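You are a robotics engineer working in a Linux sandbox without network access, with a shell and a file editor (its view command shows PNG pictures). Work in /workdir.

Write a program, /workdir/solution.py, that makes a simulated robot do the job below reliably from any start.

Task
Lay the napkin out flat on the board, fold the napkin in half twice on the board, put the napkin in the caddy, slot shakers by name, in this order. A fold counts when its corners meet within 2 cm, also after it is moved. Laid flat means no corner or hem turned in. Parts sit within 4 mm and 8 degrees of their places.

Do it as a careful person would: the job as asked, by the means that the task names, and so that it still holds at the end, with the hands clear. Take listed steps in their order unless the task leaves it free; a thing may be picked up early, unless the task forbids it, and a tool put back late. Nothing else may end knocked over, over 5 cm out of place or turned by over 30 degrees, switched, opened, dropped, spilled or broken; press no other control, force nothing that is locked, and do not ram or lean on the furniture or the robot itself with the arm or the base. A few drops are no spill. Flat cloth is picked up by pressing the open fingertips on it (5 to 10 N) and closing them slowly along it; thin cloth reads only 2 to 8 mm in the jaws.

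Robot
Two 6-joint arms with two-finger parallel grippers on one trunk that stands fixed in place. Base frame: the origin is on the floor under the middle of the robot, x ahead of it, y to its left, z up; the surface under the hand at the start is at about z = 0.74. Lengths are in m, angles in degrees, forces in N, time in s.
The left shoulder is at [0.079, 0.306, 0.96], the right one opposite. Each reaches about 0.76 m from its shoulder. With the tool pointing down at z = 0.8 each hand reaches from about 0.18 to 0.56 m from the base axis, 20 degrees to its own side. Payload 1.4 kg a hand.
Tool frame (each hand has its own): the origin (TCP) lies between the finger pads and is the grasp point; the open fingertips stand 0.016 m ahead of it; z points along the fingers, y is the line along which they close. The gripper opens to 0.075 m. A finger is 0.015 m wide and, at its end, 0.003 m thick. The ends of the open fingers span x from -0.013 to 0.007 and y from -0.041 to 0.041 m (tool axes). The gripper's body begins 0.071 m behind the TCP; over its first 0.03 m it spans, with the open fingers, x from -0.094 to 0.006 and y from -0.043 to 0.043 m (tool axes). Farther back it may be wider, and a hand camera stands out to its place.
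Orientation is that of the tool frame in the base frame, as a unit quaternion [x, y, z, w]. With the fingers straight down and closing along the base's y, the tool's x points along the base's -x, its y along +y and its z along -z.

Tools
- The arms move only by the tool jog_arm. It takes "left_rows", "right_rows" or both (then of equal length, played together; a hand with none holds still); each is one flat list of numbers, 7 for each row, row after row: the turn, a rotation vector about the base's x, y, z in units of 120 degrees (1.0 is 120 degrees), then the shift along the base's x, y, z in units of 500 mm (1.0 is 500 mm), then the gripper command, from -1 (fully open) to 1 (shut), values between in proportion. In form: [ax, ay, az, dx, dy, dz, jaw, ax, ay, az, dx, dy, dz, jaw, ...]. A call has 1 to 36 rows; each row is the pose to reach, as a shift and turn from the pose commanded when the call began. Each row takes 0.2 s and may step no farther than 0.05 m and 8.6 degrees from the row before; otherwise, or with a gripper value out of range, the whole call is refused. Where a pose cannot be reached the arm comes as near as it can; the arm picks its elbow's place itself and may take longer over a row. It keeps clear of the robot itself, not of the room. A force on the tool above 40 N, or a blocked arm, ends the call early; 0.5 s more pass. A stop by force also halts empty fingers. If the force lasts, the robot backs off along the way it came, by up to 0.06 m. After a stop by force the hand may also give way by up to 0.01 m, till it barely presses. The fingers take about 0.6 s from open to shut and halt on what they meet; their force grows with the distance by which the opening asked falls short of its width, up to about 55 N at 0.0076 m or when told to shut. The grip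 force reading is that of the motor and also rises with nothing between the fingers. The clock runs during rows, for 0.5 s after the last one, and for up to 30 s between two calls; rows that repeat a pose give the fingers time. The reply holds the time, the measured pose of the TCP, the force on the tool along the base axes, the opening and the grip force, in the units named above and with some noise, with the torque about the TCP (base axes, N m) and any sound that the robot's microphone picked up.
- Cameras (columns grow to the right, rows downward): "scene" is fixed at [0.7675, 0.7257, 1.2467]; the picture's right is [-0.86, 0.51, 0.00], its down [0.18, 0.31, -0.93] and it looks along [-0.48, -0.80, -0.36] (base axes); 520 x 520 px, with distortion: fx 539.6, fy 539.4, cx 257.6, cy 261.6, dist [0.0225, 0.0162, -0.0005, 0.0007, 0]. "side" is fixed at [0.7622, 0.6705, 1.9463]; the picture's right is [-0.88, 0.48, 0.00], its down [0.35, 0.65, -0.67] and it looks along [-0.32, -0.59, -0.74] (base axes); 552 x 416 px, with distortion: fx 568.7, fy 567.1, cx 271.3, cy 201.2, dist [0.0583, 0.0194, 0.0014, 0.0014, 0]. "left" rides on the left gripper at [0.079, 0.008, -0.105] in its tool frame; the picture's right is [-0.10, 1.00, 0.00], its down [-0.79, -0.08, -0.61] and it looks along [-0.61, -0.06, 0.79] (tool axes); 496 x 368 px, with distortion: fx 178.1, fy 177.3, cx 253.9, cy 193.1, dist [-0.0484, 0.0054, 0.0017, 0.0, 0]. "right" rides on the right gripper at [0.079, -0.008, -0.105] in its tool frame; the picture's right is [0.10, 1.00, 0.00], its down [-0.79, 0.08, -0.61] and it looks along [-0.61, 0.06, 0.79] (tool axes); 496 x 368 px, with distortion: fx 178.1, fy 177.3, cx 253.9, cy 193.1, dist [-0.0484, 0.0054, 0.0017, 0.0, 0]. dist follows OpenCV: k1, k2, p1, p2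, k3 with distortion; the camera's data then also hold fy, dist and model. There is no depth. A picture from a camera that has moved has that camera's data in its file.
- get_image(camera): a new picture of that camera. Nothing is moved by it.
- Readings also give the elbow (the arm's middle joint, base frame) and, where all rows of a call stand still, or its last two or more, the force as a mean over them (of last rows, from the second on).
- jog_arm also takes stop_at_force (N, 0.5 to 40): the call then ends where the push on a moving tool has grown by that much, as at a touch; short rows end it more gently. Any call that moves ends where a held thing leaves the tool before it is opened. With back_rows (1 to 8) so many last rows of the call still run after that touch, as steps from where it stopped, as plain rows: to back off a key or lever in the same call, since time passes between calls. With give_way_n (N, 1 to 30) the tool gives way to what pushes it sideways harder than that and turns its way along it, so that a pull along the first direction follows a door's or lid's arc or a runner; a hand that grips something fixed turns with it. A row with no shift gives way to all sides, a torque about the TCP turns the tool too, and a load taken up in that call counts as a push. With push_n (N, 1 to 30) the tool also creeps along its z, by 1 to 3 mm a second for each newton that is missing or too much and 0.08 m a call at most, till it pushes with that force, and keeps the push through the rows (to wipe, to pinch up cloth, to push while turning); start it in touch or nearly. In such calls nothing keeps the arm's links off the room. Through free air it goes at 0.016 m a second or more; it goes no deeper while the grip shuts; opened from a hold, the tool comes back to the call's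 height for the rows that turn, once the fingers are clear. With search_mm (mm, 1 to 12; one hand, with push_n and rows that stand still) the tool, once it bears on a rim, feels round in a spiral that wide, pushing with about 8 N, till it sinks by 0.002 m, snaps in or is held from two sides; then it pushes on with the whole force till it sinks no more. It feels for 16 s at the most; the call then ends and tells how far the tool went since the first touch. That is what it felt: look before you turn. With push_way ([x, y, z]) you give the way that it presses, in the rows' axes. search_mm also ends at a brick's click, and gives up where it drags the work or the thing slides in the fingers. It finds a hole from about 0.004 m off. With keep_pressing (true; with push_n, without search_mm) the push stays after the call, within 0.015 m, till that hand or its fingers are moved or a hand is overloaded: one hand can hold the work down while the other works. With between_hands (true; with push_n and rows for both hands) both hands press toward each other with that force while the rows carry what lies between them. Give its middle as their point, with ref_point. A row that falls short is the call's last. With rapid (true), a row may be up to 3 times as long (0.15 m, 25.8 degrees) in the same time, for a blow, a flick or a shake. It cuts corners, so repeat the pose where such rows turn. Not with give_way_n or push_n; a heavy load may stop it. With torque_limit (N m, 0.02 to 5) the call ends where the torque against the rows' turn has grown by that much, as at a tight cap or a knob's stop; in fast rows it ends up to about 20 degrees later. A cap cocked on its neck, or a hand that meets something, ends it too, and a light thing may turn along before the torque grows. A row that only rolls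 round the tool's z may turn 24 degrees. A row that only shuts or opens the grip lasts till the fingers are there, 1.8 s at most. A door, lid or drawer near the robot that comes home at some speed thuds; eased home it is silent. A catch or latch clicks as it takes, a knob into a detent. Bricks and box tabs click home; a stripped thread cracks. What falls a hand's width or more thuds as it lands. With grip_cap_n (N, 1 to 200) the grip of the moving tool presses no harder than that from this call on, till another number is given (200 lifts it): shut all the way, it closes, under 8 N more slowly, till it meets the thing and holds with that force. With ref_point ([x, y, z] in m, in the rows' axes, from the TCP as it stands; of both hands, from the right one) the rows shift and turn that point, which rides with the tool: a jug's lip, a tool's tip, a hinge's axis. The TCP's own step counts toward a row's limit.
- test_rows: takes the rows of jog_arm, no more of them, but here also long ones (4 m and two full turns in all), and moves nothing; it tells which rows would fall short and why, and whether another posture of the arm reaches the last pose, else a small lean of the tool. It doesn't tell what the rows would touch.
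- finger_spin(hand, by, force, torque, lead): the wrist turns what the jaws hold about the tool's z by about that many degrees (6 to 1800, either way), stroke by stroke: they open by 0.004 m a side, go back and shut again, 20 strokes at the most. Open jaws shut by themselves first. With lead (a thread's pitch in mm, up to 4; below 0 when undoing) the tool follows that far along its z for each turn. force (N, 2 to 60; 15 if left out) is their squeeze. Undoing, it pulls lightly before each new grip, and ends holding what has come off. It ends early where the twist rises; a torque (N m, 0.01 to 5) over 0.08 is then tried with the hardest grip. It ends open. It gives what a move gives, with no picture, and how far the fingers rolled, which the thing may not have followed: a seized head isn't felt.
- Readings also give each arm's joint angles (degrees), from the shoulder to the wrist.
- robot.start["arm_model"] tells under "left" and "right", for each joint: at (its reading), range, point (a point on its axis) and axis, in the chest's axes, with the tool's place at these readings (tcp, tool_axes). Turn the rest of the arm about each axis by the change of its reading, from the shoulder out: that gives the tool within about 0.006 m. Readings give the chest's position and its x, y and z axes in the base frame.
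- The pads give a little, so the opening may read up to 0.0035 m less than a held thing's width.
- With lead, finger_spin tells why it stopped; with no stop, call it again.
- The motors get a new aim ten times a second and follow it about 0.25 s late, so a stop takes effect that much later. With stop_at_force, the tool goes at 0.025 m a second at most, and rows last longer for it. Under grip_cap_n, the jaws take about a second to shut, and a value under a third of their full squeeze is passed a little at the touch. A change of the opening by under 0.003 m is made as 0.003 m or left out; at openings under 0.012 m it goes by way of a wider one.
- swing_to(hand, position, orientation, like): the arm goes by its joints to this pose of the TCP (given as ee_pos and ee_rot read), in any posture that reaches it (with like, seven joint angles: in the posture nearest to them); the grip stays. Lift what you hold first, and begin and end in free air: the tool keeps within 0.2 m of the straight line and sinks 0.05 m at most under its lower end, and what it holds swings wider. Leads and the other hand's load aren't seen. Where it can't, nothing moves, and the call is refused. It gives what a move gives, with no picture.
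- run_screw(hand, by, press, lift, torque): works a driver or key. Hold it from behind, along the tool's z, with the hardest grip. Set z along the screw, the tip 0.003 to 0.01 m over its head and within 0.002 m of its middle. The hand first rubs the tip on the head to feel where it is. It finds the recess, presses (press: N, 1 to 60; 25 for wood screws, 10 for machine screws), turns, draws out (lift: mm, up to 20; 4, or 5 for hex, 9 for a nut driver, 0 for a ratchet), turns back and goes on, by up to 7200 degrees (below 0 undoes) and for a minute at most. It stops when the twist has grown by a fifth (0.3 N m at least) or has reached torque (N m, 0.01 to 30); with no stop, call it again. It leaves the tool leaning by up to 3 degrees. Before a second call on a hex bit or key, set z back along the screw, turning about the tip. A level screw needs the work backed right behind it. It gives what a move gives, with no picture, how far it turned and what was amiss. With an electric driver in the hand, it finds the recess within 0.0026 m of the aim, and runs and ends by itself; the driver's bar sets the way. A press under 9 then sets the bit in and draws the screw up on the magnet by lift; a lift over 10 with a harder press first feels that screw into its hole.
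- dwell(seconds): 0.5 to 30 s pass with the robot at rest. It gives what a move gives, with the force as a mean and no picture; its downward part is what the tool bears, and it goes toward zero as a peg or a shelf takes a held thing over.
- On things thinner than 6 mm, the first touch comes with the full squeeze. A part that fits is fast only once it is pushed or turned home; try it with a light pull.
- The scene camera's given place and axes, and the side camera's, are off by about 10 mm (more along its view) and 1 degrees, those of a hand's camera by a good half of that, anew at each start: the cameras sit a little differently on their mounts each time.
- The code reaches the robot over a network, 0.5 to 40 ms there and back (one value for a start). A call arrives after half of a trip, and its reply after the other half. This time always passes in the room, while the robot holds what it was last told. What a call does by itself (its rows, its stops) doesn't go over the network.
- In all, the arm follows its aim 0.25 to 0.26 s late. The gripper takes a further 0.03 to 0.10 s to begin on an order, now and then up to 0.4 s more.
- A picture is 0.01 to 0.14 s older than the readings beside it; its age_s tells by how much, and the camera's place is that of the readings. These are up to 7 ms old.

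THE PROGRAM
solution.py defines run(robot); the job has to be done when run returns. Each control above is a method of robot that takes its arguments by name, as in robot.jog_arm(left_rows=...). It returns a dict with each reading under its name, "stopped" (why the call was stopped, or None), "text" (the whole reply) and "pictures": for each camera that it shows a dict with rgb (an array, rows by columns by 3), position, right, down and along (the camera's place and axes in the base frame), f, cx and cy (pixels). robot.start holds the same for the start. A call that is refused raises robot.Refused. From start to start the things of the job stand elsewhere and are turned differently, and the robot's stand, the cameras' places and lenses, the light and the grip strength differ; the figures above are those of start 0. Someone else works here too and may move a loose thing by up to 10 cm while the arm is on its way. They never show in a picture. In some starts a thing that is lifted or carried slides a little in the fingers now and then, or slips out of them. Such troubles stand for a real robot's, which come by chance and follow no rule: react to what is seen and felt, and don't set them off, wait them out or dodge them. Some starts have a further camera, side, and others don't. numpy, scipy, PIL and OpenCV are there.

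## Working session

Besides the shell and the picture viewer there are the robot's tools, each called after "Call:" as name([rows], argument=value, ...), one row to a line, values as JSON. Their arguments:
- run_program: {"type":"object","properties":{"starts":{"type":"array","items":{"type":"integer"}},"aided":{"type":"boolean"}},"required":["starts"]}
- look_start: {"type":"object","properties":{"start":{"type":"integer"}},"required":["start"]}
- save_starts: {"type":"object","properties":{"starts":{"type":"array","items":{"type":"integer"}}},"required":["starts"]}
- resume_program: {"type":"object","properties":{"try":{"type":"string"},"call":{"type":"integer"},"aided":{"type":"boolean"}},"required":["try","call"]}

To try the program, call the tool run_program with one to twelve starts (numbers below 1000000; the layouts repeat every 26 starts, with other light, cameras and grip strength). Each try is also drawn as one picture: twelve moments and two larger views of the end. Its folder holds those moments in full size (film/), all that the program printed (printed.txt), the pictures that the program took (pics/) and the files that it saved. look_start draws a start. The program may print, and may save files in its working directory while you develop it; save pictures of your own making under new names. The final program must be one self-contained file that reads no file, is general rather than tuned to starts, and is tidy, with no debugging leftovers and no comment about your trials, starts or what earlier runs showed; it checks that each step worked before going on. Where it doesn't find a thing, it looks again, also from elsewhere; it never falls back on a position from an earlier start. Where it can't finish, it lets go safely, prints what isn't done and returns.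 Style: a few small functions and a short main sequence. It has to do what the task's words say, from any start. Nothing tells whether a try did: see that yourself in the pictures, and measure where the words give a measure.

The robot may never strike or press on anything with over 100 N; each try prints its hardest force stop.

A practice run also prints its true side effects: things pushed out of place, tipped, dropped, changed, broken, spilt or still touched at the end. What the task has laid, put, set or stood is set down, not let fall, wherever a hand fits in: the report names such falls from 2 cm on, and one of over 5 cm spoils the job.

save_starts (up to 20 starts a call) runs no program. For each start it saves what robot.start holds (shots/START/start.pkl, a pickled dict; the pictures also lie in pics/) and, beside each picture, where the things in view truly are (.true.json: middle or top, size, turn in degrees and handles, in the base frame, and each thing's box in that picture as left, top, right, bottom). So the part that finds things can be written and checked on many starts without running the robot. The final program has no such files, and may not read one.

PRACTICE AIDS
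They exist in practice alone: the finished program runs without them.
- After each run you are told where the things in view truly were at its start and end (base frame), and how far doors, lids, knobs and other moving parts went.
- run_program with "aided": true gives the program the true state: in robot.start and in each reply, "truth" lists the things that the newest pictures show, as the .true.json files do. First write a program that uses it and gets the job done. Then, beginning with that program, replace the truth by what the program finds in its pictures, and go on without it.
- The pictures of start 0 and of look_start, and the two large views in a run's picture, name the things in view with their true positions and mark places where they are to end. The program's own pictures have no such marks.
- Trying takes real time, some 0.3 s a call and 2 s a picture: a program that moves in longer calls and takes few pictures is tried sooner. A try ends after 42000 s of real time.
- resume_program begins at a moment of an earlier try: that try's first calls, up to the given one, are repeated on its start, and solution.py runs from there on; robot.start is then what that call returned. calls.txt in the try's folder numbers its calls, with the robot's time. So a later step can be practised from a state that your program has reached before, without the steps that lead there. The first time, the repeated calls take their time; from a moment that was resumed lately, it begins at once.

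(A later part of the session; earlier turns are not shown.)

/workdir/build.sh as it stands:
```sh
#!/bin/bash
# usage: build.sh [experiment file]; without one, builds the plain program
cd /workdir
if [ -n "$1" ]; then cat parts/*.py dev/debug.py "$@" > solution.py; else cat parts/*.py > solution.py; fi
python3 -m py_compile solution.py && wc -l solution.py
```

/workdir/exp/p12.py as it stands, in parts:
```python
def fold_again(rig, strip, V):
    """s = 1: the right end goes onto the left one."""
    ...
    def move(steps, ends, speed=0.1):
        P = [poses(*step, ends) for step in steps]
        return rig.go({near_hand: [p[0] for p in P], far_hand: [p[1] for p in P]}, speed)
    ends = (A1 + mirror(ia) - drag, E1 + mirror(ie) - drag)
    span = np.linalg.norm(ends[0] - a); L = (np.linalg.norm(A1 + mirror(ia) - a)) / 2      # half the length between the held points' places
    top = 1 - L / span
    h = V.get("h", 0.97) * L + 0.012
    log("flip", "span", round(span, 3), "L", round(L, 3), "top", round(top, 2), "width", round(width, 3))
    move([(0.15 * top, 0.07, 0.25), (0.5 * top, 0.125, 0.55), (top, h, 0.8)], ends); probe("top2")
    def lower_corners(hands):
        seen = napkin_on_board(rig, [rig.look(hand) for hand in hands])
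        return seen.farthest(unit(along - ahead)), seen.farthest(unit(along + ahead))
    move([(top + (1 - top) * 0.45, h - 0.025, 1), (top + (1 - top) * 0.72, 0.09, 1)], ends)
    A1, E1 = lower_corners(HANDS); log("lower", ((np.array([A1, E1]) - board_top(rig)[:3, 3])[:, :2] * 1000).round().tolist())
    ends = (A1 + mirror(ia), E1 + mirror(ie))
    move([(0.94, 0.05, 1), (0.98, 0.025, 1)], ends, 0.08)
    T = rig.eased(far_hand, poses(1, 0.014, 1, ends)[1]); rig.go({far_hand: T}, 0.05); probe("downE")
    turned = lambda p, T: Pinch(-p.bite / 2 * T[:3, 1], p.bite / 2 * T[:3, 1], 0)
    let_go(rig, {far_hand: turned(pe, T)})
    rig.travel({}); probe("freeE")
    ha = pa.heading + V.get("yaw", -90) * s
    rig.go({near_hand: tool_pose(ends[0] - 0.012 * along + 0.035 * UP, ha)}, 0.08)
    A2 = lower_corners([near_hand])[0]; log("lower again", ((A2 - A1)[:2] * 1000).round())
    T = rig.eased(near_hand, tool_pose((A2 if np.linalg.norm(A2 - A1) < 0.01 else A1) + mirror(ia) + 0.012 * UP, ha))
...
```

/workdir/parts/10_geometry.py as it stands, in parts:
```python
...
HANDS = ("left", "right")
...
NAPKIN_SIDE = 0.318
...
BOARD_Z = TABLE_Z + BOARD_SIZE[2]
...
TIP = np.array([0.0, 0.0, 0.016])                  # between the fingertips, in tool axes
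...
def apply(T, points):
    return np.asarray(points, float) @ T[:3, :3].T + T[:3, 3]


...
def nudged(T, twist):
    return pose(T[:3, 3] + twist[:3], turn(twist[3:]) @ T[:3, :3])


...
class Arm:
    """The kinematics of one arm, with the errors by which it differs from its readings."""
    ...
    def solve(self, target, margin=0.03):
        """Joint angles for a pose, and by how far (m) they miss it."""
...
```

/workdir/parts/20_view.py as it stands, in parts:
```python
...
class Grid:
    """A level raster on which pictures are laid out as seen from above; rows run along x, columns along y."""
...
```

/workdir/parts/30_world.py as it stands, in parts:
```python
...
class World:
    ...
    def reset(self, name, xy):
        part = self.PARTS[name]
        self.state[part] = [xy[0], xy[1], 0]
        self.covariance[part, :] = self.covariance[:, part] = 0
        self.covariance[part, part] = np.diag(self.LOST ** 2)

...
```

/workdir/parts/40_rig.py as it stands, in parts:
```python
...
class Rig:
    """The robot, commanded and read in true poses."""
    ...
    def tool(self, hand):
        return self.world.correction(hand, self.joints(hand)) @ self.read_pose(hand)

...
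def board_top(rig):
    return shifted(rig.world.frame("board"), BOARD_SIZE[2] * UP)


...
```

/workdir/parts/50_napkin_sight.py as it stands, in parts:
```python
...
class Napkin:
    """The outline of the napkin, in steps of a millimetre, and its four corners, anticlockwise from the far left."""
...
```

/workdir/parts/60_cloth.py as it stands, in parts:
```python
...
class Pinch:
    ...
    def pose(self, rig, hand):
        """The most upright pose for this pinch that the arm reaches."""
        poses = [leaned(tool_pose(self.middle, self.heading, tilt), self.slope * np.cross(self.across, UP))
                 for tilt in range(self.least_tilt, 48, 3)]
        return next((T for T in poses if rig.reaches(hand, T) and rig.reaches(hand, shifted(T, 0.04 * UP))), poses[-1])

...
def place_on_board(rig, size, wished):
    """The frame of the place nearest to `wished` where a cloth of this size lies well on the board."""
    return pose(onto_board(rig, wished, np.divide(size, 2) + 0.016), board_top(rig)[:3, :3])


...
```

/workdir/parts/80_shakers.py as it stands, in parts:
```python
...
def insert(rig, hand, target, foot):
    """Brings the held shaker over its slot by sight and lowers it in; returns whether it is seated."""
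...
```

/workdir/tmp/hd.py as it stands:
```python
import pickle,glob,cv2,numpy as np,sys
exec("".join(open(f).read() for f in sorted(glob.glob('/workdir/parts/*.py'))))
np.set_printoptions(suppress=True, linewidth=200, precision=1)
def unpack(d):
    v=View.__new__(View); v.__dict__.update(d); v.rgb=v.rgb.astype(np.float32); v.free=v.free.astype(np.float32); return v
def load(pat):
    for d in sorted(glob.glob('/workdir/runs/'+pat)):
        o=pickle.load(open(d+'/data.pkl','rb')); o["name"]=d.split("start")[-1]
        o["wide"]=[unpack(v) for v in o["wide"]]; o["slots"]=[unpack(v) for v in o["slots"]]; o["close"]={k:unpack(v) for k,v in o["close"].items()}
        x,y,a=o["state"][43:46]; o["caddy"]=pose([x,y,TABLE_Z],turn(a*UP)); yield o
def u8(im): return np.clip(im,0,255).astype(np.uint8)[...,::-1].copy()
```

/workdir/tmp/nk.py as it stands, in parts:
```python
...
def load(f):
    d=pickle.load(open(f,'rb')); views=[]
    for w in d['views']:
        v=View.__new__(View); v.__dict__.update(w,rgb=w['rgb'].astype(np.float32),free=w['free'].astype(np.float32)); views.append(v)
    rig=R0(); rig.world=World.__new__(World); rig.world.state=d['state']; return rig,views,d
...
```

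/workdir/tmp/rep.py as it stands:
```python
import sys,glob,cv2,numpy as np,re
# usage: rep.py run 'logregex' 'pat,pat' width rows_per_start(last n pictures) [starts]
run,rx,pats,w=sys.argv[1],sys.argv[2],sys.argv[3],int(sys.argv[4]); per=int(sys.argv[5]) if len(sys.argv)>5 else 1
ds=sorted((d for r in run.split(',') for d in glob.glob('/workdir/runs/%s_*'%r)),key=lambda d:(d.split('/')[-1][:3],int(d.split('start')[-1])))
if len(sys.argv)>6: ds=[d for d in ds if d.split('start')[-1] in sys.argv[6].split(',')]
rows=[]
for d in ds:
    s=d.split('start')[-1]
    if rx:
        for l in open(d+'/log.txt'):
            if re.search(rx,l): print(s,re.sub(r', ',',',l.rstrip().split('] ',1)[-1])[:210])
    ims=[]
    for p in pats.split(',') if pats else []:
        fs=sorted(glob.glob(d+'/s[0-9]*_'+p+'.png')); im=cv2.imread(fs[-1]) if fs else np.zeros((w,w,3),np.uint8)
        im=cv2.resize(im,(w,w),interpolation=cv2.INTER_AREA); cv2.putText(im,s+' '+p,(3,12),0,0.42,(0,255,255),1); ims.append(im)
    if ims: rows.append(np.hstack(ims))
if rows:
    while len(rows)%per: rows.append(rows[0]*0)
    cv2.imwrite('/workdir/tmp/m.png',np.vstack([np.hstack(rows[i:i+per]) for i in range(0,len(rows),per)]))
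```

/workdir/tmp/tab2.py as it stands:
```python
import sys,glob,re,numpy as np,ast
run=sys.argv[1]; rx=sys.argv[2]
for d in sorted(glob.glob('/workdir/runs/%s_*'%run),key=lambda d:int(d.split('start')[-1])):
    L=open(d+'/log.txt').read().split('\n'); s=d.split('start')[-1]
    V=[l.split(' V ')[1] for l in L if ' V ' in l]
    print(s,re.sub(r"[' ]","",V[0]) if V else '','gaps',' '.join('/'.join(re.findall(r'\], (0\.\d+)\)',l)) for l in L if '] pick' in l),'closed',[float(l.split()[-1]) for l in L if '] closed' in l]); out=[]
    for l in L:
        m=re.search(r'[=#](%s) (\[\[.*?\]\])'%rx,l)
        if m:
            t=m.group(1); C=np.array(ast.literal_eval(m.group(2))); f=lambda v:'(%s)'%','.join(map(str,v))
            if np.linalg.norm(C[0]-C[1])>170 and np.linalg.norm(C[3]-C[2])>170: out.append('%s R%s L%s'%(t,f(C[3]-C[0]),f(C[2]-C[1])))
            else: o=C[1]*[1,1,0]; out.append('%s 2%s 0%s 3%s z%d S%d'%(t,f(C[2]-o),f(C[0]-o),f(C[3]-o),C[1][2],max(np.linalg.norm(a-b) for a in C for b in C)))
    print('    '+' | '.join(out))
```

```bash
cd /workdir && cat tmp/reach.py | head -60; grep -n "def \|^class " dev/kin.py | head
```

```text
exec(open('/workdir/tmp/hd.py').read())
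import json,time
PAR = dict(d1=0.027, d2=0.032, slope2=0.002, spring=0.9, h=0.012, path=[(-0.09, 0.335), (-0.065, 0.3), (0.005, 0.255), (0.13, 0.14), (0.09, 0.13), (0.04, 0.1)], carry=[(-0.06, 0.12, 0.049), (-0.01, 0.01, 0.034), (0.09, -0.09, 0.014)])
class R0: pass
def lean(rig,h,T):
    E=rig.eased(h,T); a=int(round(np.degrees(np.linalg.norm(rotvec_of(E[:3,:3]@T[:3,:3].T))))); return ("%d"%a)+("" if rig.reaches(h,E) else "!")
for s in map(int,sys.argv[1:]):
    r=R0(); r.start=pickle.load(open(f'/workdir/shots/{s}/start.pkl','rb')); rig=Rig(r); T={}
    for f in glob.glob(f'/workdir/shots/{s}/pics/*.true.json'):
        for t in json.load(open(f))['things']: T.setdefault(t['name'],t)
    c=np.array(T['caddy'].get('top',T['caddy'].get('centre'))); c[0]+=0.036*('top' in T['caddy']); b=T['board'].get('top',T['board'].get('centre'))
    rig.world.reset("board",b); rig.world.reset("caddy",c); print("==",s,b[:2])
    for width in (0.318,0.159):
        place=hem_place(rig, width, 0.35 if width < 0.2 else 0.32)
        mid=place_on_board(rig,0.328,(0.42,0))[:3,3]-0.159*AHEAD if width>0.2 else hem_place(rig,width,0.28); mid[0]=max(mid[0],0.255)
        C={h:mid+side_of(h)*width/2*LEFT for h in HANDS}; hem=hem_frame(C); out=[]
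        for h in HANDS:
            p=corner_pinch(rig,h,C[h],hem,width<0.2); P=p.pose(rig,h); R=P[:3,:3]; G=pose(side_of(h)*width/2*LEFT+0.9*(p.first-C[h])*[1,1,0]-R@TIP,R)
            out.append("%s h%d t%d e%s: "%(h[0],p.heading,round(np.degrees(np.arccos(-R[2,2]))),lean(rig,h,P))+" ".join(lean(rig,h,shifted(G,place+[x,0,z])) for x,z in PAR["path"]+[(0,0.012)]))
        print("  ",(place*1000).round()[:2]," | ".join(out))
    t0=time.time(); out=[]
    for j,n in enumerate(NAMES):
        top=at_height(T[n+" shaker"]["centre"],0.826); goal=slot_top(rig,SLOT_FEET[j]); rt=relay_top(rig)
        d=[least_tilt(rig,h,[top,goal],27) for h in HANDS]
        out.append("%s"%d if any(x is not None for x in d) else "%s>%s"%([least_tilt(rig,h,[top,rt]) for h in HANDS][0],least_tilt(rig,rig.nearer(goal),[rt,goal])))
    print("  "," ".join(out),"%.0fs"%(time.time()-t0))
4:def rotm(v):
6:def axrot(a,t):
9:class Chain:
10:    def __init__(s,start,hand):
18:    def fk(s,q,full=False):
26:    def ik(s,p,R,q=None,margin=0.03,it=40):
38:def orient(yaw=0,tilt=0,side=0):
```

```bash
cd /workdir && cat > tmp/mock.py <<'EOF'
"""Ideal kinematic stand-in for the robot: catches errors and tells leans and misses."""
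import glob, pickle, json, sys, os, time
for f in sorted(glob.glob('/workdir/parts/*.py')): exec(open(f).read())
np.set_printoptions(suppress=True, linewidth=200, precision=3)
def log(*a): VERB and print("   ", *a)
VERB = 0
def probe(tag):
    r = RIG[0]; OUT.append("%s[%s]" % (tag, " ".join("%s%d" % (h[0], round(np.degrees(np.arccos(min(1, -r.tool(h)[2, 2]))))) + ("!%d" % (1000 * r.robot.miss[h]) if r.robot.miss[h] > 0.002 else "") for h in HANDS)))
    r.robot.miss = dict.fromkeys(HANDS, 0)
def snap2(*a): pass
class Fake:
    def __init__(s, k):
        s.start = pickle.load(open(f'/workdir/shots/{k}/start.pkl', 'rb')); s.r = dict(s.start); s.miss = dict.fromkeys(HANDS, 0); s.t = 0
        s.arms = {h: Arm(s.start["arm_model"][h], s.start["chest position"]) for h in HANDS}
    def jog_arm(s, **kw):
        s.r = dict(s.r, stopped=None, text="")
        for h in HANDS:
            if h + "_rows" in kw:
                rows = np.reshape(kw[h + "_rows"], (-1, 7)); assert len(rows) <= 36; A = pose(s.r[h + "_ee_pos"], Rotation.from_quat(s.r[h + "_ee_rot"]).as_matrix()); n = len(rows)
                for row in rows[::-3][::-1]:
                    T = nudged(A, np.r_[row[3:6] * 0.5, np.radians(row[:3] * 120)]); q, m = s.arms[h].solve(T); s.miss[h] = max(s.miss[h], m)
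                if "push_n" in kw: T[2, 3] -= apply(T, TIP)[2] - BOARD_Z
                s.r[h + "_ee_pos"], s.r[h + "_ee_rot"] = T[:3, 3], Rotation.from_matrix(T[:3, :3]).as_quat()
                s.r[h + "_joint angles"] = np.insert(np.degrees(q), 2, 0); s.r[h + "_finger_gap"] = max((1 - row[6]) / 2 * 0.075, 0.003)
        s.t += 0.2 * n + 0.5
        return s.r
    def test_rows(s, **kw): return dict(text="every row is in reach")
RIG = []; OUT = []
def make(k):
    rig = Rig(Fake(k)); T = {}; RIG[:] = [rig]; OUT[:] = []
    for f in glob.glob(f'/workdir/shots/{k}/pics/*.true.json'):
        for t in json.load(open(f))['things']: T.setdefault(t['name'], t)
    c = np.array(T['caddy'].get('top', T['caddy'].get('centre'))); c[0] += 0.036 * ('top' in T['caddy']); b = T['board'].get('top', T['board'].get('centre'))
    rig.world.reset("board", b); rig.world.reset("caddy", c); rig.look = lambda *a, **k: None; rig.things = T
    return rig
def rect(x0, x1, y0, y1):
    g = Grid(((x0 + x1) / 2, (y0 + y1) / 2), (0.5, 0.5), 0.001)
    return Napkin((g.xy[..., 0] > x0) & (g.xy[..., 0] < x1) & (g.xy[..., 1] > y0) & (g.xy[..., 1] < y1), g, BOARD_Z)
SEEN = [None]
def napkin_on_board(rig, views): return SEEN[0]
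EOF
cat > tmp/mk12.py <<'EOF'
exec(open('/workdir/tmp/mock.py').read())
exec(open('/workdir/exp/p12.py').read())
for k in map(int, sys.argv[2:]):
    rig = make(k); V = eval("dict(%s)" % sys.argv[1]); B = board_top(rig)[:3, 3]
    p = place_on_board(rig, (0.04, NAPKIN_SIDE + 0.01), (0.32, 0))[:3, 3] + [0.025, 0.0, 0]
    strip = rect(p[0], p[0] + 0.15, p[1] - 0.158, p[1] + 0.158); s = V.get("s") or (1 if B[1] >= 0 else -1)
    y = p[1] + s * (0.158 - V.get("drag", 0.04)); SEEN[0] = rect(p[0], p[0] + 0.15, *sorted([y, y - s * 0.15]))
    fold_again(rig, strip, V); print(k, B[:2], p[:2], "%.0fs" % rig.robot.t, *OUT)
EOF
time python3 tmp/mk12.py drag=0.1 2 13 10 7 5 12 1 14 4
```

```text
2 [0.515 0.082] [0.386 0.062] 42s heldA[l0 r0] heldE[l30 r33] top2[l30 r37] downE[l6 r33] freeE[l0 r33] downA[l0 r3]
13 [ 0.44 -0.26] [ 0.345 -0.24 ] 41s heldA[l6 r0] heldE[l33 r0] top2[l37 r6] downE[l33 r0] freeE[l33 r0] downA[l30 r0]
10 [ 0.408 -0.11 ] [ 0.345 -0.09 ] 43s heldA[l0 r0] heldE[l33 r18] top2[l37 r21] downE[l33 r0] freeE[l33 r0] downA[l3 r0]
7 [ 0.409 -0.005] [0.345 0.   ] 43s heldA[l0 r0] heldE[l33 r33] top2[l37 r30] downE[l33 r3] freeE[l33 r0] downA[l0 r0]
5 [0.359 0.344] [0.345 0.324] 39s heldA[l0 r21] heldE[l0 r33] top2[l3 r37] downE[l0 r52] freeE[l0 r52] downA[l0 r54]
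12 [ 0.509 -0.205] [ 0.38  -0.185] 41s heldA[l0 r0] heldE[l33 r12] top2[l37 r18] downE[l33 r0] freeE[l33 r0] downA[l24 r0]
1 [ 0.502 -0.015] [0.373 0.   ] 43s heldA[l0 r0] heldE[l33 r36] top2[l37 r36] downE[l33 r9] freeE[l33 r0] downA[l0 r0]
14 [0.402 0.197] [0.345 0.177] 40s heldA[l0 r0] heldE[l9 r33] top2[l12 r37] downE[l0 r33] freeE[l0 r33] downA[l0 r18]
4 [ 0.344 -0.21 ] [ 0.345 -0.19 ] 41s heldA[l0 r0] heldE[l33 r6] top2[l37 r9] downE[l33 r0] freeE[l33 r0] downA[l21 r0]
real	0m6.345s
user	0m6.003s
sys	0m0.240s
```

```bash
cd /workdir && python3 - <<'EOF'
p='exp/p12.py'; s=open(p).read()
s=s.replace('''(top, h, 0.8)], ends); probe("top2")''','''(top, h, 0.9), (top + (1 - top) * 0.15, h - 0.004, 1)], ends); probe("top2")''')
s=s.replace('''    move([(top + (1 - top) * 0.45, h - 0.025, 1), (top + (1 - top) * 0.72, 0.09, 1)], ends)
''','')
s=s.replace('''    move([(0.94, 0.05, 1), (0.98, 0.025, 1)], ends, 0.08)''','''    top = 1 - L / np.linalg.norm(ends[0] - a)
    move([(top + (1 - top) * u, z, 1) for u, z in ((0.45, h - 0.028), (0.72, 0.09), (0.9, 0.05), (0.97, 0.025))], ends, 0.08)''')
open(p,'w').write(s)
EOF
python3 tmp/mk12.py drag=0.1 2 13 && ./build.sh exp/base.py exp/wrap.py exp/p12.py
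```

```text
2 [0.515 0.082] [0.386 0.062] 42s heldA[l0 r0] heldE[l30 r33] top2[l27 r33] downE[l6 r33] freeE[l0 r33] downA[l0 r3]
13 [ 0.44 -0.26] [ 0.345 -0.24 ] 41s heldA[l6 r0] heldE[l33 r0] top2[l33 r3] downE[l33 r0] freeE[l33 r0] downA[l30 r0]
1563 solution.py
```

Call:
run_program(starts=[1900,1926,1952,1978,2004,2030,2056,1911,1937,1908,1934,1905], aided=true)

```text
start 1900: the program ran to its end; ended at 169 s after 112 calls; force stops 0; side effects: none; picture: runs/105_start1900/film.png
truly, at the start (base frame, m): napkin middle [0.481, 0.127, 0.775], its own corners [[0.637, 0.095, 0.763], [0.554, 0.27, 0.763], [0.365, 0.101, 0.765], [0.424, -0.023, 0.763]], 45% lying open; board top [0.515, 0.082, 0.762], turned -90.0 degrees; caddy top [0.453, -0.27, 0.746], turned -90.0 degrees; cheese shaker middle [0.625, 0.342, 0.788], turned 95.0 degrees; chili shaker middle [0.319, 0.401, 0.778], turned -155.0 degrees; basil shaker middle [0.598, 0.429, 0.788], turned 10.0 degrees; garlic shaker middle [0.419, 0.372, 0.788], turned -5.0 degrees; fennel shaker middle [0.486, 0.45, 0.788], turned 114.0 degrees; shaker stand middle [0.518, 0.405, 0.753], turned -88.0 degrees; board middle [0.515, 0.082, 0.751], turned -90.0 degrees; caddy middle [0.489, -0.27, 0.755], turned -90.0 degrees
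truly, at the end (base frame, m): napkin middle [0.437, 0.056, 0.765], its own corners [[0.352, -0.092, 0.766], [0.374, 0.212, 0.763], [0.364, 0.197, 0.766], [0.357, -0.097, 0.769]], 49% lying open; board top [0.515, 0.082, 0.762], turned -90.0 degrees; caddy top [0.453, -0.27, 0.746], turned -90.0 degrees; cheese shaker middle [0.625, 0.342, 0.788], turned 95.0 degrees; chili shaker middle [0.319, 0.401, 0.778], turned -155.0 degrees; basil shaker middle [0.598, 0.429, 0.788], turned 10.0 degrees; garlic shaker middle [0.419, 0.372, 0.788], turned -5.0 degrees; fennel shaker middle [0.486, 0.45, 0.788], turned 114.0 degrees; board middle [0.515, 0.082, 0.751], turned -90.0 degrees; shaker stand middle [0.518, 0.405, 0.753], turned -88.0 degrees; caddy middle [0.489, -0.27, 0.755], turned -90.0 degrees

start 1926: the program ran to its end; ended at 209 s after 141 calls; force stops 0; side effects: none; picture: runs/105_start1926/film.png
truly, at the start (base frame, m): napkin middle [0.481, 0.127, 0.775], its own corners [[0.637, 0.095, 0.763], [0.554, 0.27, 0.763], [0.365, 0.101, 0.765], [0.424, -0.023, 0.763]], 45% lying open; board top [0.515, 0.082, 0.762], turned -90.0 degrees; caddy top [0.453, -0.27, 0.746], turned -90.0 degrees; cheese shaker middle [0.625, 0.342, 0.788], turned 95.0 degrees; chili shaker middle [0.319, 0.401, 0.778], turned -155.0 degrees; basil shaker middle [0.598, 0.429, 0.788], turned 10.0 degrees; garlic shaker middle [0.419, 0.372, 0.788], turned -5.0 degrees; fennel shaker middle [0.486, 0.45, 0.788], turned 114.0 degrees; board middle [0.515, 0.082, 0.751], turned -90.0 degrees; caddy middle [0.489, -0.27, 0.755], turned -90.0 degrees; shaker stand middle [0.518, 0.405, 0.753], turned -88.0 degrees
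truly, at the end (base frame, m): napkin middle [0.442, 0.151, 0.769], its own corners [[0.372, 0.188, 0.766], [0.378, 0.192, 0.763], [0.363, 0.188, 0.763], [0.375, 0.189, 0.769]], 22% lying open; board top [0.515, 0.082, 0.762], turned -90.0 degrees; caddy top [0.453, -0.27, 0.746], turned -90.0 degrees; cheese shaker middle [0.625, 0.342, 0.788], turned 95.0 degrees; chili shaker middle [0.319, 0.401, 0.778], turned -155.0 degrees; basil shaker middle [0.598, 0.429, 0.788], turned 10.0 degrees; garlic shaker middle [0.419, 0.372, 0.788], turned -5.0 degrees; fennel shaker middle [0.486, 0.45, 0.788], turned 114.0 degrees; board middle [0.515, 0.082, 0.751], turned -90.0 degrees; shaker stand middle [0.518, 0.405, 0.753], turned -88.0 degrees; caddy middle [0.489, -0.27, 0.755], turned -90.0 degrees

start 1952: the program ran to its end; ended at 180 s after 114 calls; force stops 0; side effects: none; picture: runs/105_start1952/film.png
truly, at the start (base frame, m): napkin middle [0.481, 0.127, 0.775], its own corners [[0.637, 0.095, 0.763], [0.554, 0.27, 0.763], [0.365, 0.101, 0.765], [0.424, -0.023, 0.763]], 45% lying open; board top [0.515, 0.082, 0.762], turned -90.0 degrees; caddy top [0.453, -0.27, 0.746], turned -90.0 degrees; cheese shaker middle [0.625, 0.342, 0.788], turned 95.0 degrees; chili shaker middle [0.319, 0.401, 0.778], turned -155.0 degrees; basil shaker middle [0.598, 0.429, 0.788], turned 10.0 degrees; garlic shaker middle [0.419, 0.372, 0.788], turned -5.0 degrees; fennel shaker middle [0.486, 0.45, 0.788], turned 114.0 degrees; board middle [0.515, 0.082, 0.751], turned -90.0 degrees; caddy middle [0.489, -0.27, 0.755], turned -90.0 degrees; shaker stand middle [0.518, 0.405, 0.753], turned -88.0 degrees
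truly, at the end (base frame, m): napkin middle [0.441, 0.06, 0.764], its own corners [[0.354, -0.095, 0.763], [0.378, 0.217, 0.763], [0.369, 0.206, 0.768], [0.356, -0.088, 0.767]], 51% lying open; board top [0.515, 0.082, 0.762], turned -90.0 degrees; caddy top [0.453, -0.27, 0.746], turned -90.0 degrees; cheese shaker middle [0.625, 0.342, 0.788], turned 95.0 degrees; chili shaker middle [0.319, 0.401, 0.778], turned -155.0 degrees; basil shaker middle [0.598, 0.429, 0.788], turned 10.0 degrees; garlic shaker middle [0.419, 0.372, 0.788], turned -5.0 degrees; fennel shaker middle [0.486, 0.45, 0.788], turned 114.0 degrees; board middle [0.515, 0.082, 0.751], turned -90.0 degrees; shaker stand middle [0.518, 0.405, 0.753], turned -88.0 degrees; caddy middle [0.489, -0.27, 0.755], turned -90.0 degrees

start 1978: the program ran to its end; ended at 210 s after 143 calls; force stops 0; side effects: napkin is still touched; picture: runs/105_start1978/film.png
truly, at the start (base frame, m): napkin middle [0.481, 0.127, 0.775], its own corners [[0.637, 0.094, 0.763], [0.554, 0.27, 0.763], [0.365, 0.101, 0.765], [0.424, -0.023, 0.763]], 45% lying open; board top [0.515, 0.082, 0.762], turned -90.0 degrees; caddy top [0.453, -0.27, 0.746], turned -90.0 degrees; cheese shaker middle [0.625, 0.341, 0.788], turned 95.0 degrees; chili shaker middle [0.319, 0.401, 0.778], turned -155.0 degrees; basil shaker middle [0.598, 0.429, 0.788], turned 10.0 degrees; garlic shaker middle [0.419, 0.372, 0.788], turned -5.0 degrees; fennel shaker middle [0.486, 0.45, 0.788], turned 114.0 degrees; board middle [0.515, 0.082, 0.751], turned -90.0 degrees; caddy middle [0.489, -0.27, 0.755], turned -90.0 degrees; shaker stand middle [0.518, 0.405, 0.753], turned -88.0 degrees
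truly, at the end (base frame, m): napkin middle [0.491, 0.065, 0.763], its own corners [[0.66, -0.087, 0.763], [0.646, 0.226, 0.763], [0.336, 0.188, 0.762], [0.346, -0.102, 0.763]], 98% lying open; board top [0.515, 0.082, 0.762], turned -90.0 degrees; caddy top [0.453, -0.27, 0.746], turned -90.0 degrees; cheese shaker middle [0.625, 0.341, 0.788], turned 95.0 degrees; chili shaker middle [0.319, 0.401, 0.778], turned -155.0 degrees; basil shaker middle [0.598, 0.429, 0.788], turned 10.0 degrees; garlic shaker middle [0.419, 0.372, 0.788], turned -5.0 degrees; fennel shaker middle [0.486, 0.45, 0.788], turned 114.0 degrees; board middle [0.515, 0.082, 0.751], turned -90.0 degrees; shaker stand middle [0.518, 0.405, 0.753], turned -88.0 degrees; caddy middle [0.489, -0.27, 0.755], turned -90.0 degrees

start 2004: the program ran to its end; ended at 176 s after 116 calls; force stops 0; side effects: none; picture: runs/105_start2004/film.png
truly, at the start (base frame, m): napkin middle [0.481, 0.127, 0.775], its own corners [[0.637, 0.095, 0.763], [0.554, 0.27, 0.763], [0.365, 0.101, 0.765], [0.424, -0.023, 0.763]], 45% lying open; board top [0.515, 0.082, 0.762], turned -90.0 degrees; caddy top [0.453, -0.27, 0.746], turned -90.0 degrees; cheese shaker middle [0.625, 0.342, 0.788], turned 95.0 degrees; chili shaker middle [0.319, 0.401, 0.778], turned -155.0 degrees; basil shaker middle [0.598, 0.429, 0.788], turned 10.0 degrees; garlic shaker middle [0.419, 0.372, 0.788], turned -5.0 degrees; fennel shaker middle [0.486, 0.45, 0.788], turned 114.0 degrees; board middle [0.515, 0.082, 0.751], turned -90.0 degrees; caddy middle [0.489, -0.27, 0.755], turned -90.0 degrees; shaker stand middle [0.518, 0.405, 0.753], turned -88.0 degrees
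truly, at the end (base frame, m): napkin middle [0.459, 0.046, 0.765], its own corners [[0.408, -0.114, 0.763], [0.377, 0.194, 0.763], [0.371, 0.179, 0.763], [0.412, -0.113, 0.78]], 48% lying open; board top [0.515, 0.082, 0.762], turned -90.0 degrees; caddy top [0.453, -0.27, 0.746], turned -90.0 degrees; cheese shaker middle [0.625, 0.342, 0.788], turned 95.0 degrees; chili shaker middle [0.319, 0.401, 0.778], turned -155.0 degrees; basil shaker middle [0.598, 0.429, 0.788], turned 10.0 degrees; garlic shaker middle [0.419, 0.372, 0.788], turned -5.0 degrees; fennel shaker middle [0.486, 0.45, 0.788], turned 114.0 degrees; board middle [0.515, 0.082, 0.751], turned -90.0 degrees; shaker stand middle [0.518, 0.405, 0.753], turned -88.0 degrees; caddy middle [0.489, -0.27, 0.755], turned -90.0 degrees

start 2030: the program ran to its end; ended at 187 s after 118 calls; force stops 0; side effects: none; picture: runs/105_start2030/film.png
truly, at the start (base frame, m): napkin middle [0.481, 0.127, 0.775], its own corners [[0.637, 0.095, 0.763], [0.554, 0.27, 0.763], [0.365, 0.101, 0.765], [0.424, -0.023, 0.763]], 45% lying open; board top [0.515, 0.082, 0.762], turned -90.0 degrees; caddy top [0.453, -0.27, 0.746], turned -90.0 degrees; cheese shaker middle [0.625, 0.342, 0.788], turned 95.0 degrees; chili shaker middle [0.319, 0.401, 0.778], turned -155.0 degrees; basil shaker middle [0.598, 0.429, 0.788], turned 10.0 degrees; garlic shaker middle [0.419, 0.372, 0.788], turned -5.0 degrees; fennel shaker middle [0.486, 0.45, 0.788], turned 114.0 degrees; board middle [0.515, 0.082, 0.751], turned -90.0 degrees; shaker stand middle [0.518, 0.405, 0.753], turned -88.0 degrees; caddy middle [0.489, -0.27, 0.755], turned -90.0 degrees
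truly, at the end (base frame, m): napkin middle [0.424, 0.037, 0.766], its own corners [[0.366, -0.128, 0.761], [0.355, 0.19, 0.763], [0.336, 0.179, 0.776], [0.364, -0.121, 0.773]], 51% lying open; board top [0.515, 0.082, 0.762], turned -90.0 degrees; caddy top [0.453, -0.27, 0.746], turned -90.0 degrees; cheese shaker middle [0.625, 0.342, 0.788], turned 95.0 degrees; chili shaker middle [0.319, 0.401, 0.778], turned -155.0 degrees; basil shaker middle [0.598, 0.429, 0.788], turned 10.0 degrees; garlic shaker middle [0.419, 0.372, 0.788], turned -5.0 degrees; fennel shaker middle [0.486, 0.45, 0.788], turned 114.0 degrees; board middle [0.515, 0.082, 0.751], turned -90.0 degrees; shaker stand middle [0.518, 0.405, 0.753], turned -88.0 degrees; caddy middle [0.489, -0.27, 0.755], turned -90.0 degrees

start 2056: the program ran to its end; ended at 210 s after 131 calls; force stops 0; side effects: folding board is still touched; picture: runs/105_start2056/film.png
truly, at the start (base frame, m): napkin middle [0.481, 0.127, 0.775], its own corners [[0.637, 0.094, 0.763], [0.554, 0.27, 0.763], [0.365, 0.101, 0.765], [0.424, -0.023, 0.763]], 45% lying open; board top [0.515, 0.082, 0.762], turned -90.0 degrees; caddy top [0.453, -0.27, 0.746], turned -90.0 degrees; cheese shaker middle [0.625, 0.341, 0.788], turned 95.0 degrees; chili shaker middle [0.319, 0.401, 0.778], turned -155.0 degrees; basil shaker middle [0.598, 0.429, 0.788], turned 10.0 degrees; garlic shaker middle [0.419, 0.372, 0.788], turned -5.0 degrees; fennel shaker middle [0.486, 0.45, 0.788], turned 114.0 degrees; board middle [0.515, 0.082, 0.751], turned -90.0 degrees; caddy middle [0.489, -0.27, 0.755], turned -90.0 degrees; shaker stand middle [0.518, 0.405, 0.753], turned -88.0 degrees
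truly, at the end (base frame, m): napkin middle [0.518, 0.161, 0.762], its own corners [[0.689, 0.012, 0.764], [0.664, 0.312, 0.741], [0.366, 0.282, 0.741], [0.375, 0.001, 0.763]], 91% lying open; board top [0.515, 0.081, 0.762], turned -91.0 degrees; caddy top [0.453, -0.27, 0.746], turned -90.0 degrees; cheese shaker middle [0.625, 0.341, 0.788], turned 95.0 degrees; chili shaker middle [0.319, 0.401, 0.778], turned -155.0 degrees; basil shaker middle [0.598, 0.429, 0.788], turned 10.0 degrees; garlic shaker middle [0.419, 0.372, 0.788], turned -5.0 degrees; fennel shaker middle [0.486, 0.45, 0.788], turned 114.0 degrees; board middle [0.515, 0.081, 0.751], turned -91.0 degrees; caddy middle [0.489, -0.27, 0.755], turned -90.0 degrees; shaker stand middle [0.518, 0.405, 0.753], turned -88.0 degrees

start 1911: the program ran to its end; ended at 178 s after 122 calls; force stops 0; side effects: none; picture: runs/105_start1911/film.png
truly, at the start (base frame, m): napkin middle [0.485, -0.249, 0.775], its own corners [[0.631, -0.287, 0.775], [0.559, -0.107, 0.763], [0.364, -0.266, 0.763], [0.414, -0.396, 0.763]], 45% lying open; board top [0.44, -0.26, 0.762], turned -90.0 degrees; caddy top [0.403, -0.62, 0.746], turned -90.0 degrees; cheese shaker middle [0.613, 0.032, 0.778], turned -3.0 degrees; chili shaker middle [0.294, 0.038, 0.788], turned -175.0 degrees; basil shaker middle [0.501, 0.108, 0.788], turned -110.0 degrees; garlic shaker middle [0.396, 0.016, 0.788], turned -109.0 degrees; fennel shaker middle [0.419, 0.124, 0.788], turned -2.0 degrees; board middle [0.44, -0.26, 0.751], turned -90.0 degrees; caddy middle [0.439, -0.62, 0.755], turned -90.0 degrees; shaker stand middle [0.421, 0.095, 0.753], turned -81.0 degrees
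truly, at the end (base frame, m): napkin middle [0.392, -0.195, 0.764], its own corners [[0.318, -0.359, 0.763], [0.314, -0.055, 0.771], [0.305, -0.051, 0.772], [0.323, -0.348, 0.764]], 49% lying open; board top [0.44, -0.26, 0.762], turned -90.0 degrees; caddy top [0.403, -0.62, 0.746], turned -90.0 degrees; cheese shaker middle [0.613, 0.032, 0.778], turned -3.0 degrees; chili shaker middle [0.294, 0.038, 0.788], turned -175.0 degrees; basil shaker middle [0.501, 0.108, 0.788], turned -110.0 degrees; garlic shaker middle [0.396, 0.016, 0.788], turned -109.0 degrees; fennel shaker middle [0.419, 0.124, 0.788], turned -2.0 degrees; board middle [0.44, -0.26, 0.751], turned -90.0 degrees; caddy middle [0.439, -0.62, 0.755], turned -90.0 degrees; shaker stand middle [0.421, 0.095, 0.753], turned -81.0 degrees

start 1937: the program ran to its end; ended at 318 s after 242 calls; force stops 0; side effects: none; picture: runs/105_start1937/film.png
truly, at the start (base frame, m): napkin middle [0.485, -0.249, 0.775], its own corners [[0.631, -0.287, 0.775], [0.559, -0.107, 0.763], [0.364, -0.266, 0.763], [0.414, -0.396, 0.763]], 45% lying open; board top [0.44, -0.26, 0.762], turned -90.0 degrees; caddy top [0.403, -0.62, 0.746], turned -90.0 degrees; cheese shaker middle [0.613, 0.032, 0.778], turned -3.0 degrees; chili shaker middle [0.294, 0.038, 0.788], turned -175.0 degrees; basil shaker middle [0.501, 0.108, 0.788], turned -110.0 degrees; garlic shaker middle [0.396, 0.016, 0.788], turned -109.0 degrees; fennel shaker middle [0.419, 0.124, 0.788], turned -2.0 degrees; board middle [0.44, -0.26, 0.751], turned -90.0 degrees; shaker stand middle [0.421, 0.095, 0.753], turned -81.0 degrees
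truly, at the end (base frame, m): napkin middle [0.413, -0.197, 0.764], its own corners [[0.337, -0.363, 0.763], [0.338, -0.048, 0.765], [0.346, -0.036, 0.779], [0.337, -0.342, 0.763]], 53% lying open; board top [0.44, -0.26, 0.762], turned -90.0 degrees; caddy top [0.403, -0.62, 0.746], turned -90.0 degrees; cheese shaker middle [0.613, 0.032, 0.778], turned -3.0 degrees; chili shaker middle [0.294, 0.038, 0.788], turned -175.0 degrees; basil shaker middle [0.501, 0.108, 0.788], turned -110.0 degrees; garlic shaker middle [0.284, 0.112, 0.768], turned -8.0 degrees; fennel shaker middle [0.419, 0.124, 0.788], turned -3.0 degrees; board middle [0.44, -0.26, 0.751], turned -90.0 degrees; caddy middle [0.439, -0.62, 0.755], turned -90.0 degrees; shaker stand middle [0.421, 0.095, 0.753], turned -81.0 degrees

start 1908: the program ran to its end; ended at 214 s after 154 calls; force stops 0; side effects: none; picture: runs/105_start1908/film.png
truly, at the start (base frame, m): napkin middle [0.387, -0.065, 0.776], its own corners [[0.534, -0.124, 0.776], [0.495, 0.063, 0.763], [0.272, -0.071, 0.763], [0.297, -0.197, 0.763]], 45% lying open; board top [0.408, -0.11, 0.762], turned -89.0 degrees; caddy top [0.353, -0.47, 0.746], turned -90.0 degrees; cheese shaker middle [0.465, 0.176, 0.788], turned 16.0 degrees; chili shaker middle [0.299, 0.269, 0.788], turned 133.0 degrees; basil shaker middle [0.559, 0.253, 0.778], turned -124.0 degrees; garlic shaker middle [0.305, 0.195, 0.788], turned 95.0 degrees; fennel shaker middle [0.428, 0.243, 0.788], turned 31.0 degrees; board middle [0.408, -0.11, 0.751], turned -89.0 degrees; shaker stand middle [0.357, 0.221, 0.753], turned -87.0 degrees; caddy middle [0.389, -0.47, 0.755], turned -90.0 degrees
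truly, at the end (base frame, m): napkin middle [0.408, -0.085, 0.763], its own corners [[0.579, -0.243, 0.764], [0.563, 0.073, 0.763], [0.249, 0.065, 0.763], [0.268, -0.25, 0.763]], 98% lying open; board top [0.408, -0.11, 0.762], turned -89.0 degrees; caddy top [0.353, -0.47, 0.746], turned -90.0 degrees; cheese shaker middle [0.465, 0.176, 0.788], turned 16.0 degrees; chili shaker middle [0.299, 0.269, 0.788], turned 133.0 degrees; basil shaker middle [0.559, 0.253, 0.778], turned -124.0 degrees; garlic shaker middle [0.305, 0.195, 0.788], turned 95.0 degrees; fennel shaker middle [0.428, 0.243, 0.788], turned 31.0 degrees; board middle [0.408, -0.11, 0.751], turned -89.0 degrees; shaker stand middle [0.357, 0.221, 0.753], turned -87.0 degrees; caddy middle [0.389, -0.47, 0.755], turned -90.0 degrees

start 1934: the program ran to its end; ended at 252 s after 184 calls; force stops 0; side effects: none; picture: runs/105_start1934/film.png
truly, at the start (base frame, m): napkin middle [0.387, -0.065, 0.776], its own corners [[0.534, -0.124, 0.776], [0.495, 0.063, 0.763], [0.272, -0.071, 0.763], [0.297, -0.197, 0.763]], 45% lying open; board top [0.408, -0.11, 0.762], turned -89.0 degrees; caddy top [0.353, -0.47, 0.746], turned -90.0 degrees; cheese shaker middle [0.465, 0.176, 0.788], turned 16.0 degrees; chili shaker middle [0.299, 0.269, 0.788], turned 133.0 degrees; basil shaker middle [0.559, 0.253, 0.778], turned -124.0 degrees; garlic shaker middle [0.305, 0.195, 0.788], turned 95.0 degrees; fennel shaker middle [0.428, 0.243, 0.788], turned 31.0 degrees; board middle [0.408, -0.11, 0.751], turned -89.0 degrees; shaker stand middle [0.357, 0.221, 0.753], turned -87.0 degrees; caddy middle [0.389, -0.47, 0.755], turned -90.0 degrees
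truly, at the end (base frame, m): napkin middle [0.381, -0.071, 0.765], its own corners [[0.318, -0.243, 0.763], [0.293, 0.072, 0.765], [0.302, 0.076, 0.774], [0.312, -0.223, 0.763]], 48% lying open; board top [0.408, -0.11, 0.762], turned -89.0 degrees; caddy top [0.353, -0.47, 0.746], turned -90.0 degrees; cheese shaker middle [0.465, 0.176, 0.788], turned 16.0 degrees; chili shaker middle [0.299, 0.269, 0.788], turned 133.0 degrees; basil shaker middle [0.559, 0.253, 0.778], turned -124.0 degrees; garlic shaker middle [0.305, 0.195, 0.788], turned 95.0 degrees; fennel shaker middle [0.428, 0.243, 0.788], turned 31.0 degrees; board middle [0.408, -0.11, 0.751], turned -89.0 degrees; shaker stand middle [0.357, 0.221, 0.753], turned -87.0 degrees; caddy middle [0.389, -0.47, 0.755], turned -90.0 degrees

start 1905: the program ran to its end; ended at 169 s after 118 calls; force stops 0; side effects: napkin is still touched; picture: runs/105_start1905/film.png
truly, at the start (base frame, m): napkin middle [0.411, 0.031, 0.775], its own corners [[0.547, -0.047, 0.777], [0.526, 0.146, 0.763], [0.293, 0.042, 0.763], [0.308, -0.086, 0.763]], 43% lying open; board top [0.409, -0.005, 0.762], turned -90.0 degrees; caddy top [0.353, -0.37, 0.746], turned -90.0 degrees; cheese shaker middle [0.482, 0.283, 0.788], turned 172.0 degrees; chili shaker middle [0.281, 0.364, 0.788], turned -1.0 degrees; basil shaker middle [0.501, 0.37, 0.788], turned 93.0 degrees; garlic shaker middle [0.351, 0.264, 0.788], turned 51.0 degrees; fennel shaker middle [0.422, 0.32, 0.788], turned 15.0 degrees; board middle [0.409, -0.005, 0.751], turned -90.0 degrees; shaker stand middle [0.411, 0.341, 0.753], turned -86.0 degrees; caddy middle [0.389, -0.37, 0.755], turned -90.0 degrees
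truly, at the end (base frame, m): napkin middle [0.38, -0.029, 0.82], its own corners [[0.309, -0.142, 0.763], [0.415, 0.012, 0.844], [0.418, 0.013, 0.837], [0.308, -0.126, 0.763]], 27% lying open; board top [0.409, -0.005, 0.762], turned -90.0 degrees; caddy top [0.353, -0.37, 0.746], turned -90.0 degrees; cheese shaker middle [0.482, 0.283, 0.788], turned 172.0 degrees; chili shaker middle [0.281, 0.364, 0.788], turned -1.0 degrees; basil shaker middle [0.501, 0.37, 0.788], turned 93.0 degrees; garlic shaker middle [0.351, 0.264, 0.788], turned 51.0 degrees; fennel shaker middle [0.422, 0.32, 0.788], turned 15.0 degrees; board middle [0.409, -0.005, 0.751], turned -90.0 degrees; shaker stand middle [0.411, 0.341, 0.753], turned -86.0 degrees; caddy middle [0.389, -0.37, 0.755], turned -90.0 degrees
```

```bash
cd /workdir; python3 tmp/tab2.py 105 'strip|placed\w*|down\w|square|freeE'; python3 tmp/rep.py 105 'FLAT|pick|STOPPED|Error|reach|flip|lower|lean' 'fold1,strip,heldA,heldE,ptop2,square' 200 1 | cut -c1-170
```

```text
1900 {} gaps 0.0017/0.002 0.0026 0.0 closed []
    placed R(2,7,15) L(17,-19,8) | strip R(4,3,1) L(-8,-12,4) | square R(5,-5,3) L(-10,-15,3)
1905 {p:{right_pinch:(push,0.025),right:(-0.014,0.0,0),left:(-0.002,0.0,0)},drag:0.06} gaps 0.0016/0.0016 0.0027 0.0 closed []
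    placed R(3,21,3) L(17,-23,8) | strip R(0,14,1) L(6,-15,4) | square R(-2,16,0) L(3,2,-7)
1908 {drag:0.08,p:{right_pinch:(push,0.025),right:(-0.014,0.0,0),left:(-0.002,0.0,0)}} gaps  closed []
    
1911 {drag:0.12} gaps 0.0016/0.0016 0.0022 0.0 closed []
    placed R(9,10,11) L(19,-22,11) | strip R(7,9,1) L(-5,-8,0) | square R(5,10,1) L(-9,4,1)
1926 {p:{right_pinch:(push,0.025),right:(-0.014,0.0,0),left:(-0.002,0.0,0)}} gaps 0.002/0.002 0.0021 0.0017 closed []
    placed R(12,21,13) L(18,-22,1) | strip R(3,18,1) L(-2,0,4) | downE 2(-13,-4,1) 0(-2,-3,29) 3(0,-3,29) z1 S30 | freeE 2(-13,-4,1) 0(-5,-2,28) 3(-3,-2,28) z1 S28 | downA 2(-14,-4,1) 0(-3,3,17) 3(-1,3,15) z0 S20 | square 2(-15,-4,1) 0(-6,-4,4) 3(-3,-3,7) z1 S15
1934 {drag:0.08,E:(hem,0.03,0.015)} gaps 0.0015/0.0022 0.0019 0.0422 closed []
    placed R(5,9,9) L(28,-16,9) | strip R(5,8,1) L(-3,-6,0) | square R(-6,20,0) L(9,4,9)
1937 {p:{right_pinch:(push,0.025),right:(-0.014,0.0,0),left:(-0.002,0.0,0)},drag:0.12,yaw:0} gaps 0.0/0.0019 0.0019/0.0019 0.0021 0.0517 closed []
    placed R(11,21,9) L(33,-2,1) | strip R(2,18,1) L(10,6,0) | square R(0,21,0) L(8,12,14)
1952 {yaw:0,drag:0.1} gaps 0.0017/0.0019 0.0025 0.0 closed []
    placed R(3,7,15) L(18,-19,9) | strip R(3,4,1) L(-8,-10,5) | square R(2,7,4) L(-9,-11,5)
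1978 {p:{right_pinch:(push,0.025),right:(-0.014,0.0,0),left:(-0.002,0.0,0)},drag:0.1,eyaw:90} gaps  closed []
    
2004 {drag:0.1,A:(pleat,0.018,0.056)} gaps 0.0017/0.002 0.0027 0.0479 closed []
    placed R(1,12,28) L(22,-19,10) | strip R(-3,0,10) L(-4,-13,0) | square R(4,1,17) L(-6,-15,0)
2030 {p:{right_pinch:(push,0.025),right:(-0.014,0.0,0),left:(-0.002,0.0,0)},drag:0.1,yaw:-45,E:(pleat,0.022,0.06)} gaps 0.0016/0.002 0.0025 0.0 closed []
    placed R(8,21,15) L(22,-20,8) | strip R(1,14,6) L(-3,-12,23) | square R(-2,7,12) L(-20,-10,13)
2056 {drag:0.1,eyaw:0} gaps  closed []
    
1900 FLAT
1900 pick True [('l','t0',[-5,2],0.0017),('r','t0',[-6,5],0.002)]
1900 pick True [('r','t0',[-1,1],0.0026)]
1900 pick False [('l','t24',[4,-10],0.0)]
1905 FLAT
1905 pick True [('l','t0',[-2,1],0.0016),('r','t0',[0,-2],0.0016)]
1905 pick True [('l','t0',[-2,3],0.0027)]
1905 pick False [('r','t30',[11,15],0.0)]
1905 left hand out of reach,approached as far as the arm can row 1 (row 1: the arm would meet the other arm; short by 0.003 m and 7.0 degrees)
1905 left hand out of reach,approached as far as the arm can row 1 (row 1: the arm would meet the other arm; short by 0.011 m and 0.0 degrees)
1905 left hand out of reach,approached as far as the arm can row 1 (row 1: the arm would meet the other arm; short by 0.014 m and 0.0 degrees)
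1905 right hand out of reach,approached as far as the arm can row 1 (row 1: the arm would meet the other arm; short by 0.02 m and 1.0 degrees)
1908 = 350
1908     if s.t > CAP[0]: raise TimeoutError("cap")
1908 TimeoutError: cap
1911 FLAT
1911 pick True [('l','t0',[-2,-5],0.0016),('r','t0',[-5,-1],0.0016)]
1911 pick True [('l','t0',[5,-4],0.0022)]
1911 pick False [('r','t0',[5,-2],0.0)]
1911 left hand out of reach,approached as far as the arm can row 6 (row 6: the arm would meet the other arm; short by 0.013 m and 0.0 degrees)
1911 left hand out of reach,approached as far as the arm can row 1 (row 1: the arm would meet the other arm; short by 0.023 m and 0.0 degrees)
1926 FLAT
1926 pick True [('l','t0',[-4,2],0.002),('r','t0',[-1,2],0.002)]
1926 pick True [('r','t0',[-2,4],0.0021)]
1926 pick True [('l','t24',[1,-11],0.0017)]
1926 flip span 0.258 L 0.149 top 0.42 width 0.147
1926 lower [[-138.0,109.0],[8.0,115.0]]
1926 lower again [ 6. 22.]
1926 lean 12
1934 FLAT
1934 pick True [('l','t0',[2,4],0.0015),('r','t0',[-1,4],0.0022)]
1934 pick True [('l','t0',[-3,-3],0.0019)]
1934 right hand out of reach,approached as far as the arm can row 14 (row 14: the arm would meet the other arm; short by 0.011 m and 1.0 degrees)
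1934 pick False [('r','t27',[-43,-132],0.0422)]
1937 FLAT
1937 pick False [('l','t0',[-7,-8],0.0),('r','t0',[-3,-5],0.0019)]
1937 pick True [('l','t0',[-7,-3],0.0019),('r','t0',[-6,-3],0.0019)]
1937 pick True [('l','t6',[4,-1],0.0021)]
1937 right hand out of reach,approached as far as the arm can row 15 (row 15: the arm would meet the other arm; short by 0.006 m and 0.0 degrees)
1937 pick False [('r','t6',[-1,-1],0.0517)]
1937 left hand out of reach,approached as far as the arm can row 1 (row 1: the arm would meet the other arm; short by 0.017 m and 0.0 degrees)
1937 left hand out of reach,approached as far as the arm can row 1 (row 1: the arm would meet the other arm; short by 0.023 m and 0.0 degrees)
1952 FLAT
1952 pick True [('l','t0',[-5,4],0.0017),('r','t0',[-6,5],0.0019)]
1952 pick True [('r','t0',[4,4],0.0025)]
1952 pick False [('l','t24',[3,-11],0.0)]
1978 = 350
1978     if s.t > CAP[0]: raise TimeoutError("cap")
1978 TimeoutError: cap
2004 FLAT
2004 pick True [('l','t0',[-4,2],0.0017),('r','t0',[0,5],0.002)]
2004 pick True [('r','t0',[-3,5],0.0027)]
2004 left hand out of reach,approached as far as the arm can row 3 (row 3: the arm would meet the other arm; short by 0.013 m and 0.0 degrees)
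2004 left hand out of reach,approached as far as the arm can row 1 (row 1: the arm would meet the other arm; short by 0.012 m and 0.0 degrees)
2004 left hand out of reach,approached as far as the arm can row 1 (row 1: the arm would meet the other arm; short by 0.012 m and 0.0 degrees)
2004 left hand out of reach,approached as far as the arm can row 1 (row 1: the arm would meet the other arm; short by 0.012 m and 0.0 degrees)
2004 left hand out of reach,approached as far as the arm can row 1 (row 1: the arm would meet the robot's body; short by 0.0 m and 0.0 degrees)
2004 left hand out of reach,approached as far as the arm can row 1 (row 1: the arm would meet the robot's body; short by 0.0 m and 0.0 degrees)
2004 pick False [('l','t30',[1,1],0.0479)]
2004 left hand out of reach,approached as far as the arm can row 2 (row 2: the arm would meet the other arm; short by 0.009 m and 0.0 degrees)
2004 right hand out of reach,approached as far as the arm can row 2 (row 2: the arm would meet the other arm; short by 0.011 m and 0.0 degrees)
2004 right hand out of reach,approached as far as the arm can row 1 (row 1: the arm would meet the other arm; short by 0.02 m and 0.0 degrees)
2030 FLAT
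2030 pick True [('l','t0',[-4,3],0.0016),('r','t0',[0,1],0.002)]
2030 pick True [('r','t0',[-2,4],0.0025)]
2030 pick False [('l','t24',[6,-16],0.0)]
2030 right hand out of reach,approached as far as the arm can row 1 (row 1: the arm would meet the other arm; short by 0.003 m and 4.0 degrees)
2030 right hand out of reach,approached as far as the arm can row 6 (row 6: the arm would meet the other arm; short by 0.011 m and 0.0 degrees)
2056 = 350
2056     if s.t > CAP[0]: raise TimeoutError("cap")
2056 TimeoutError: cap
```

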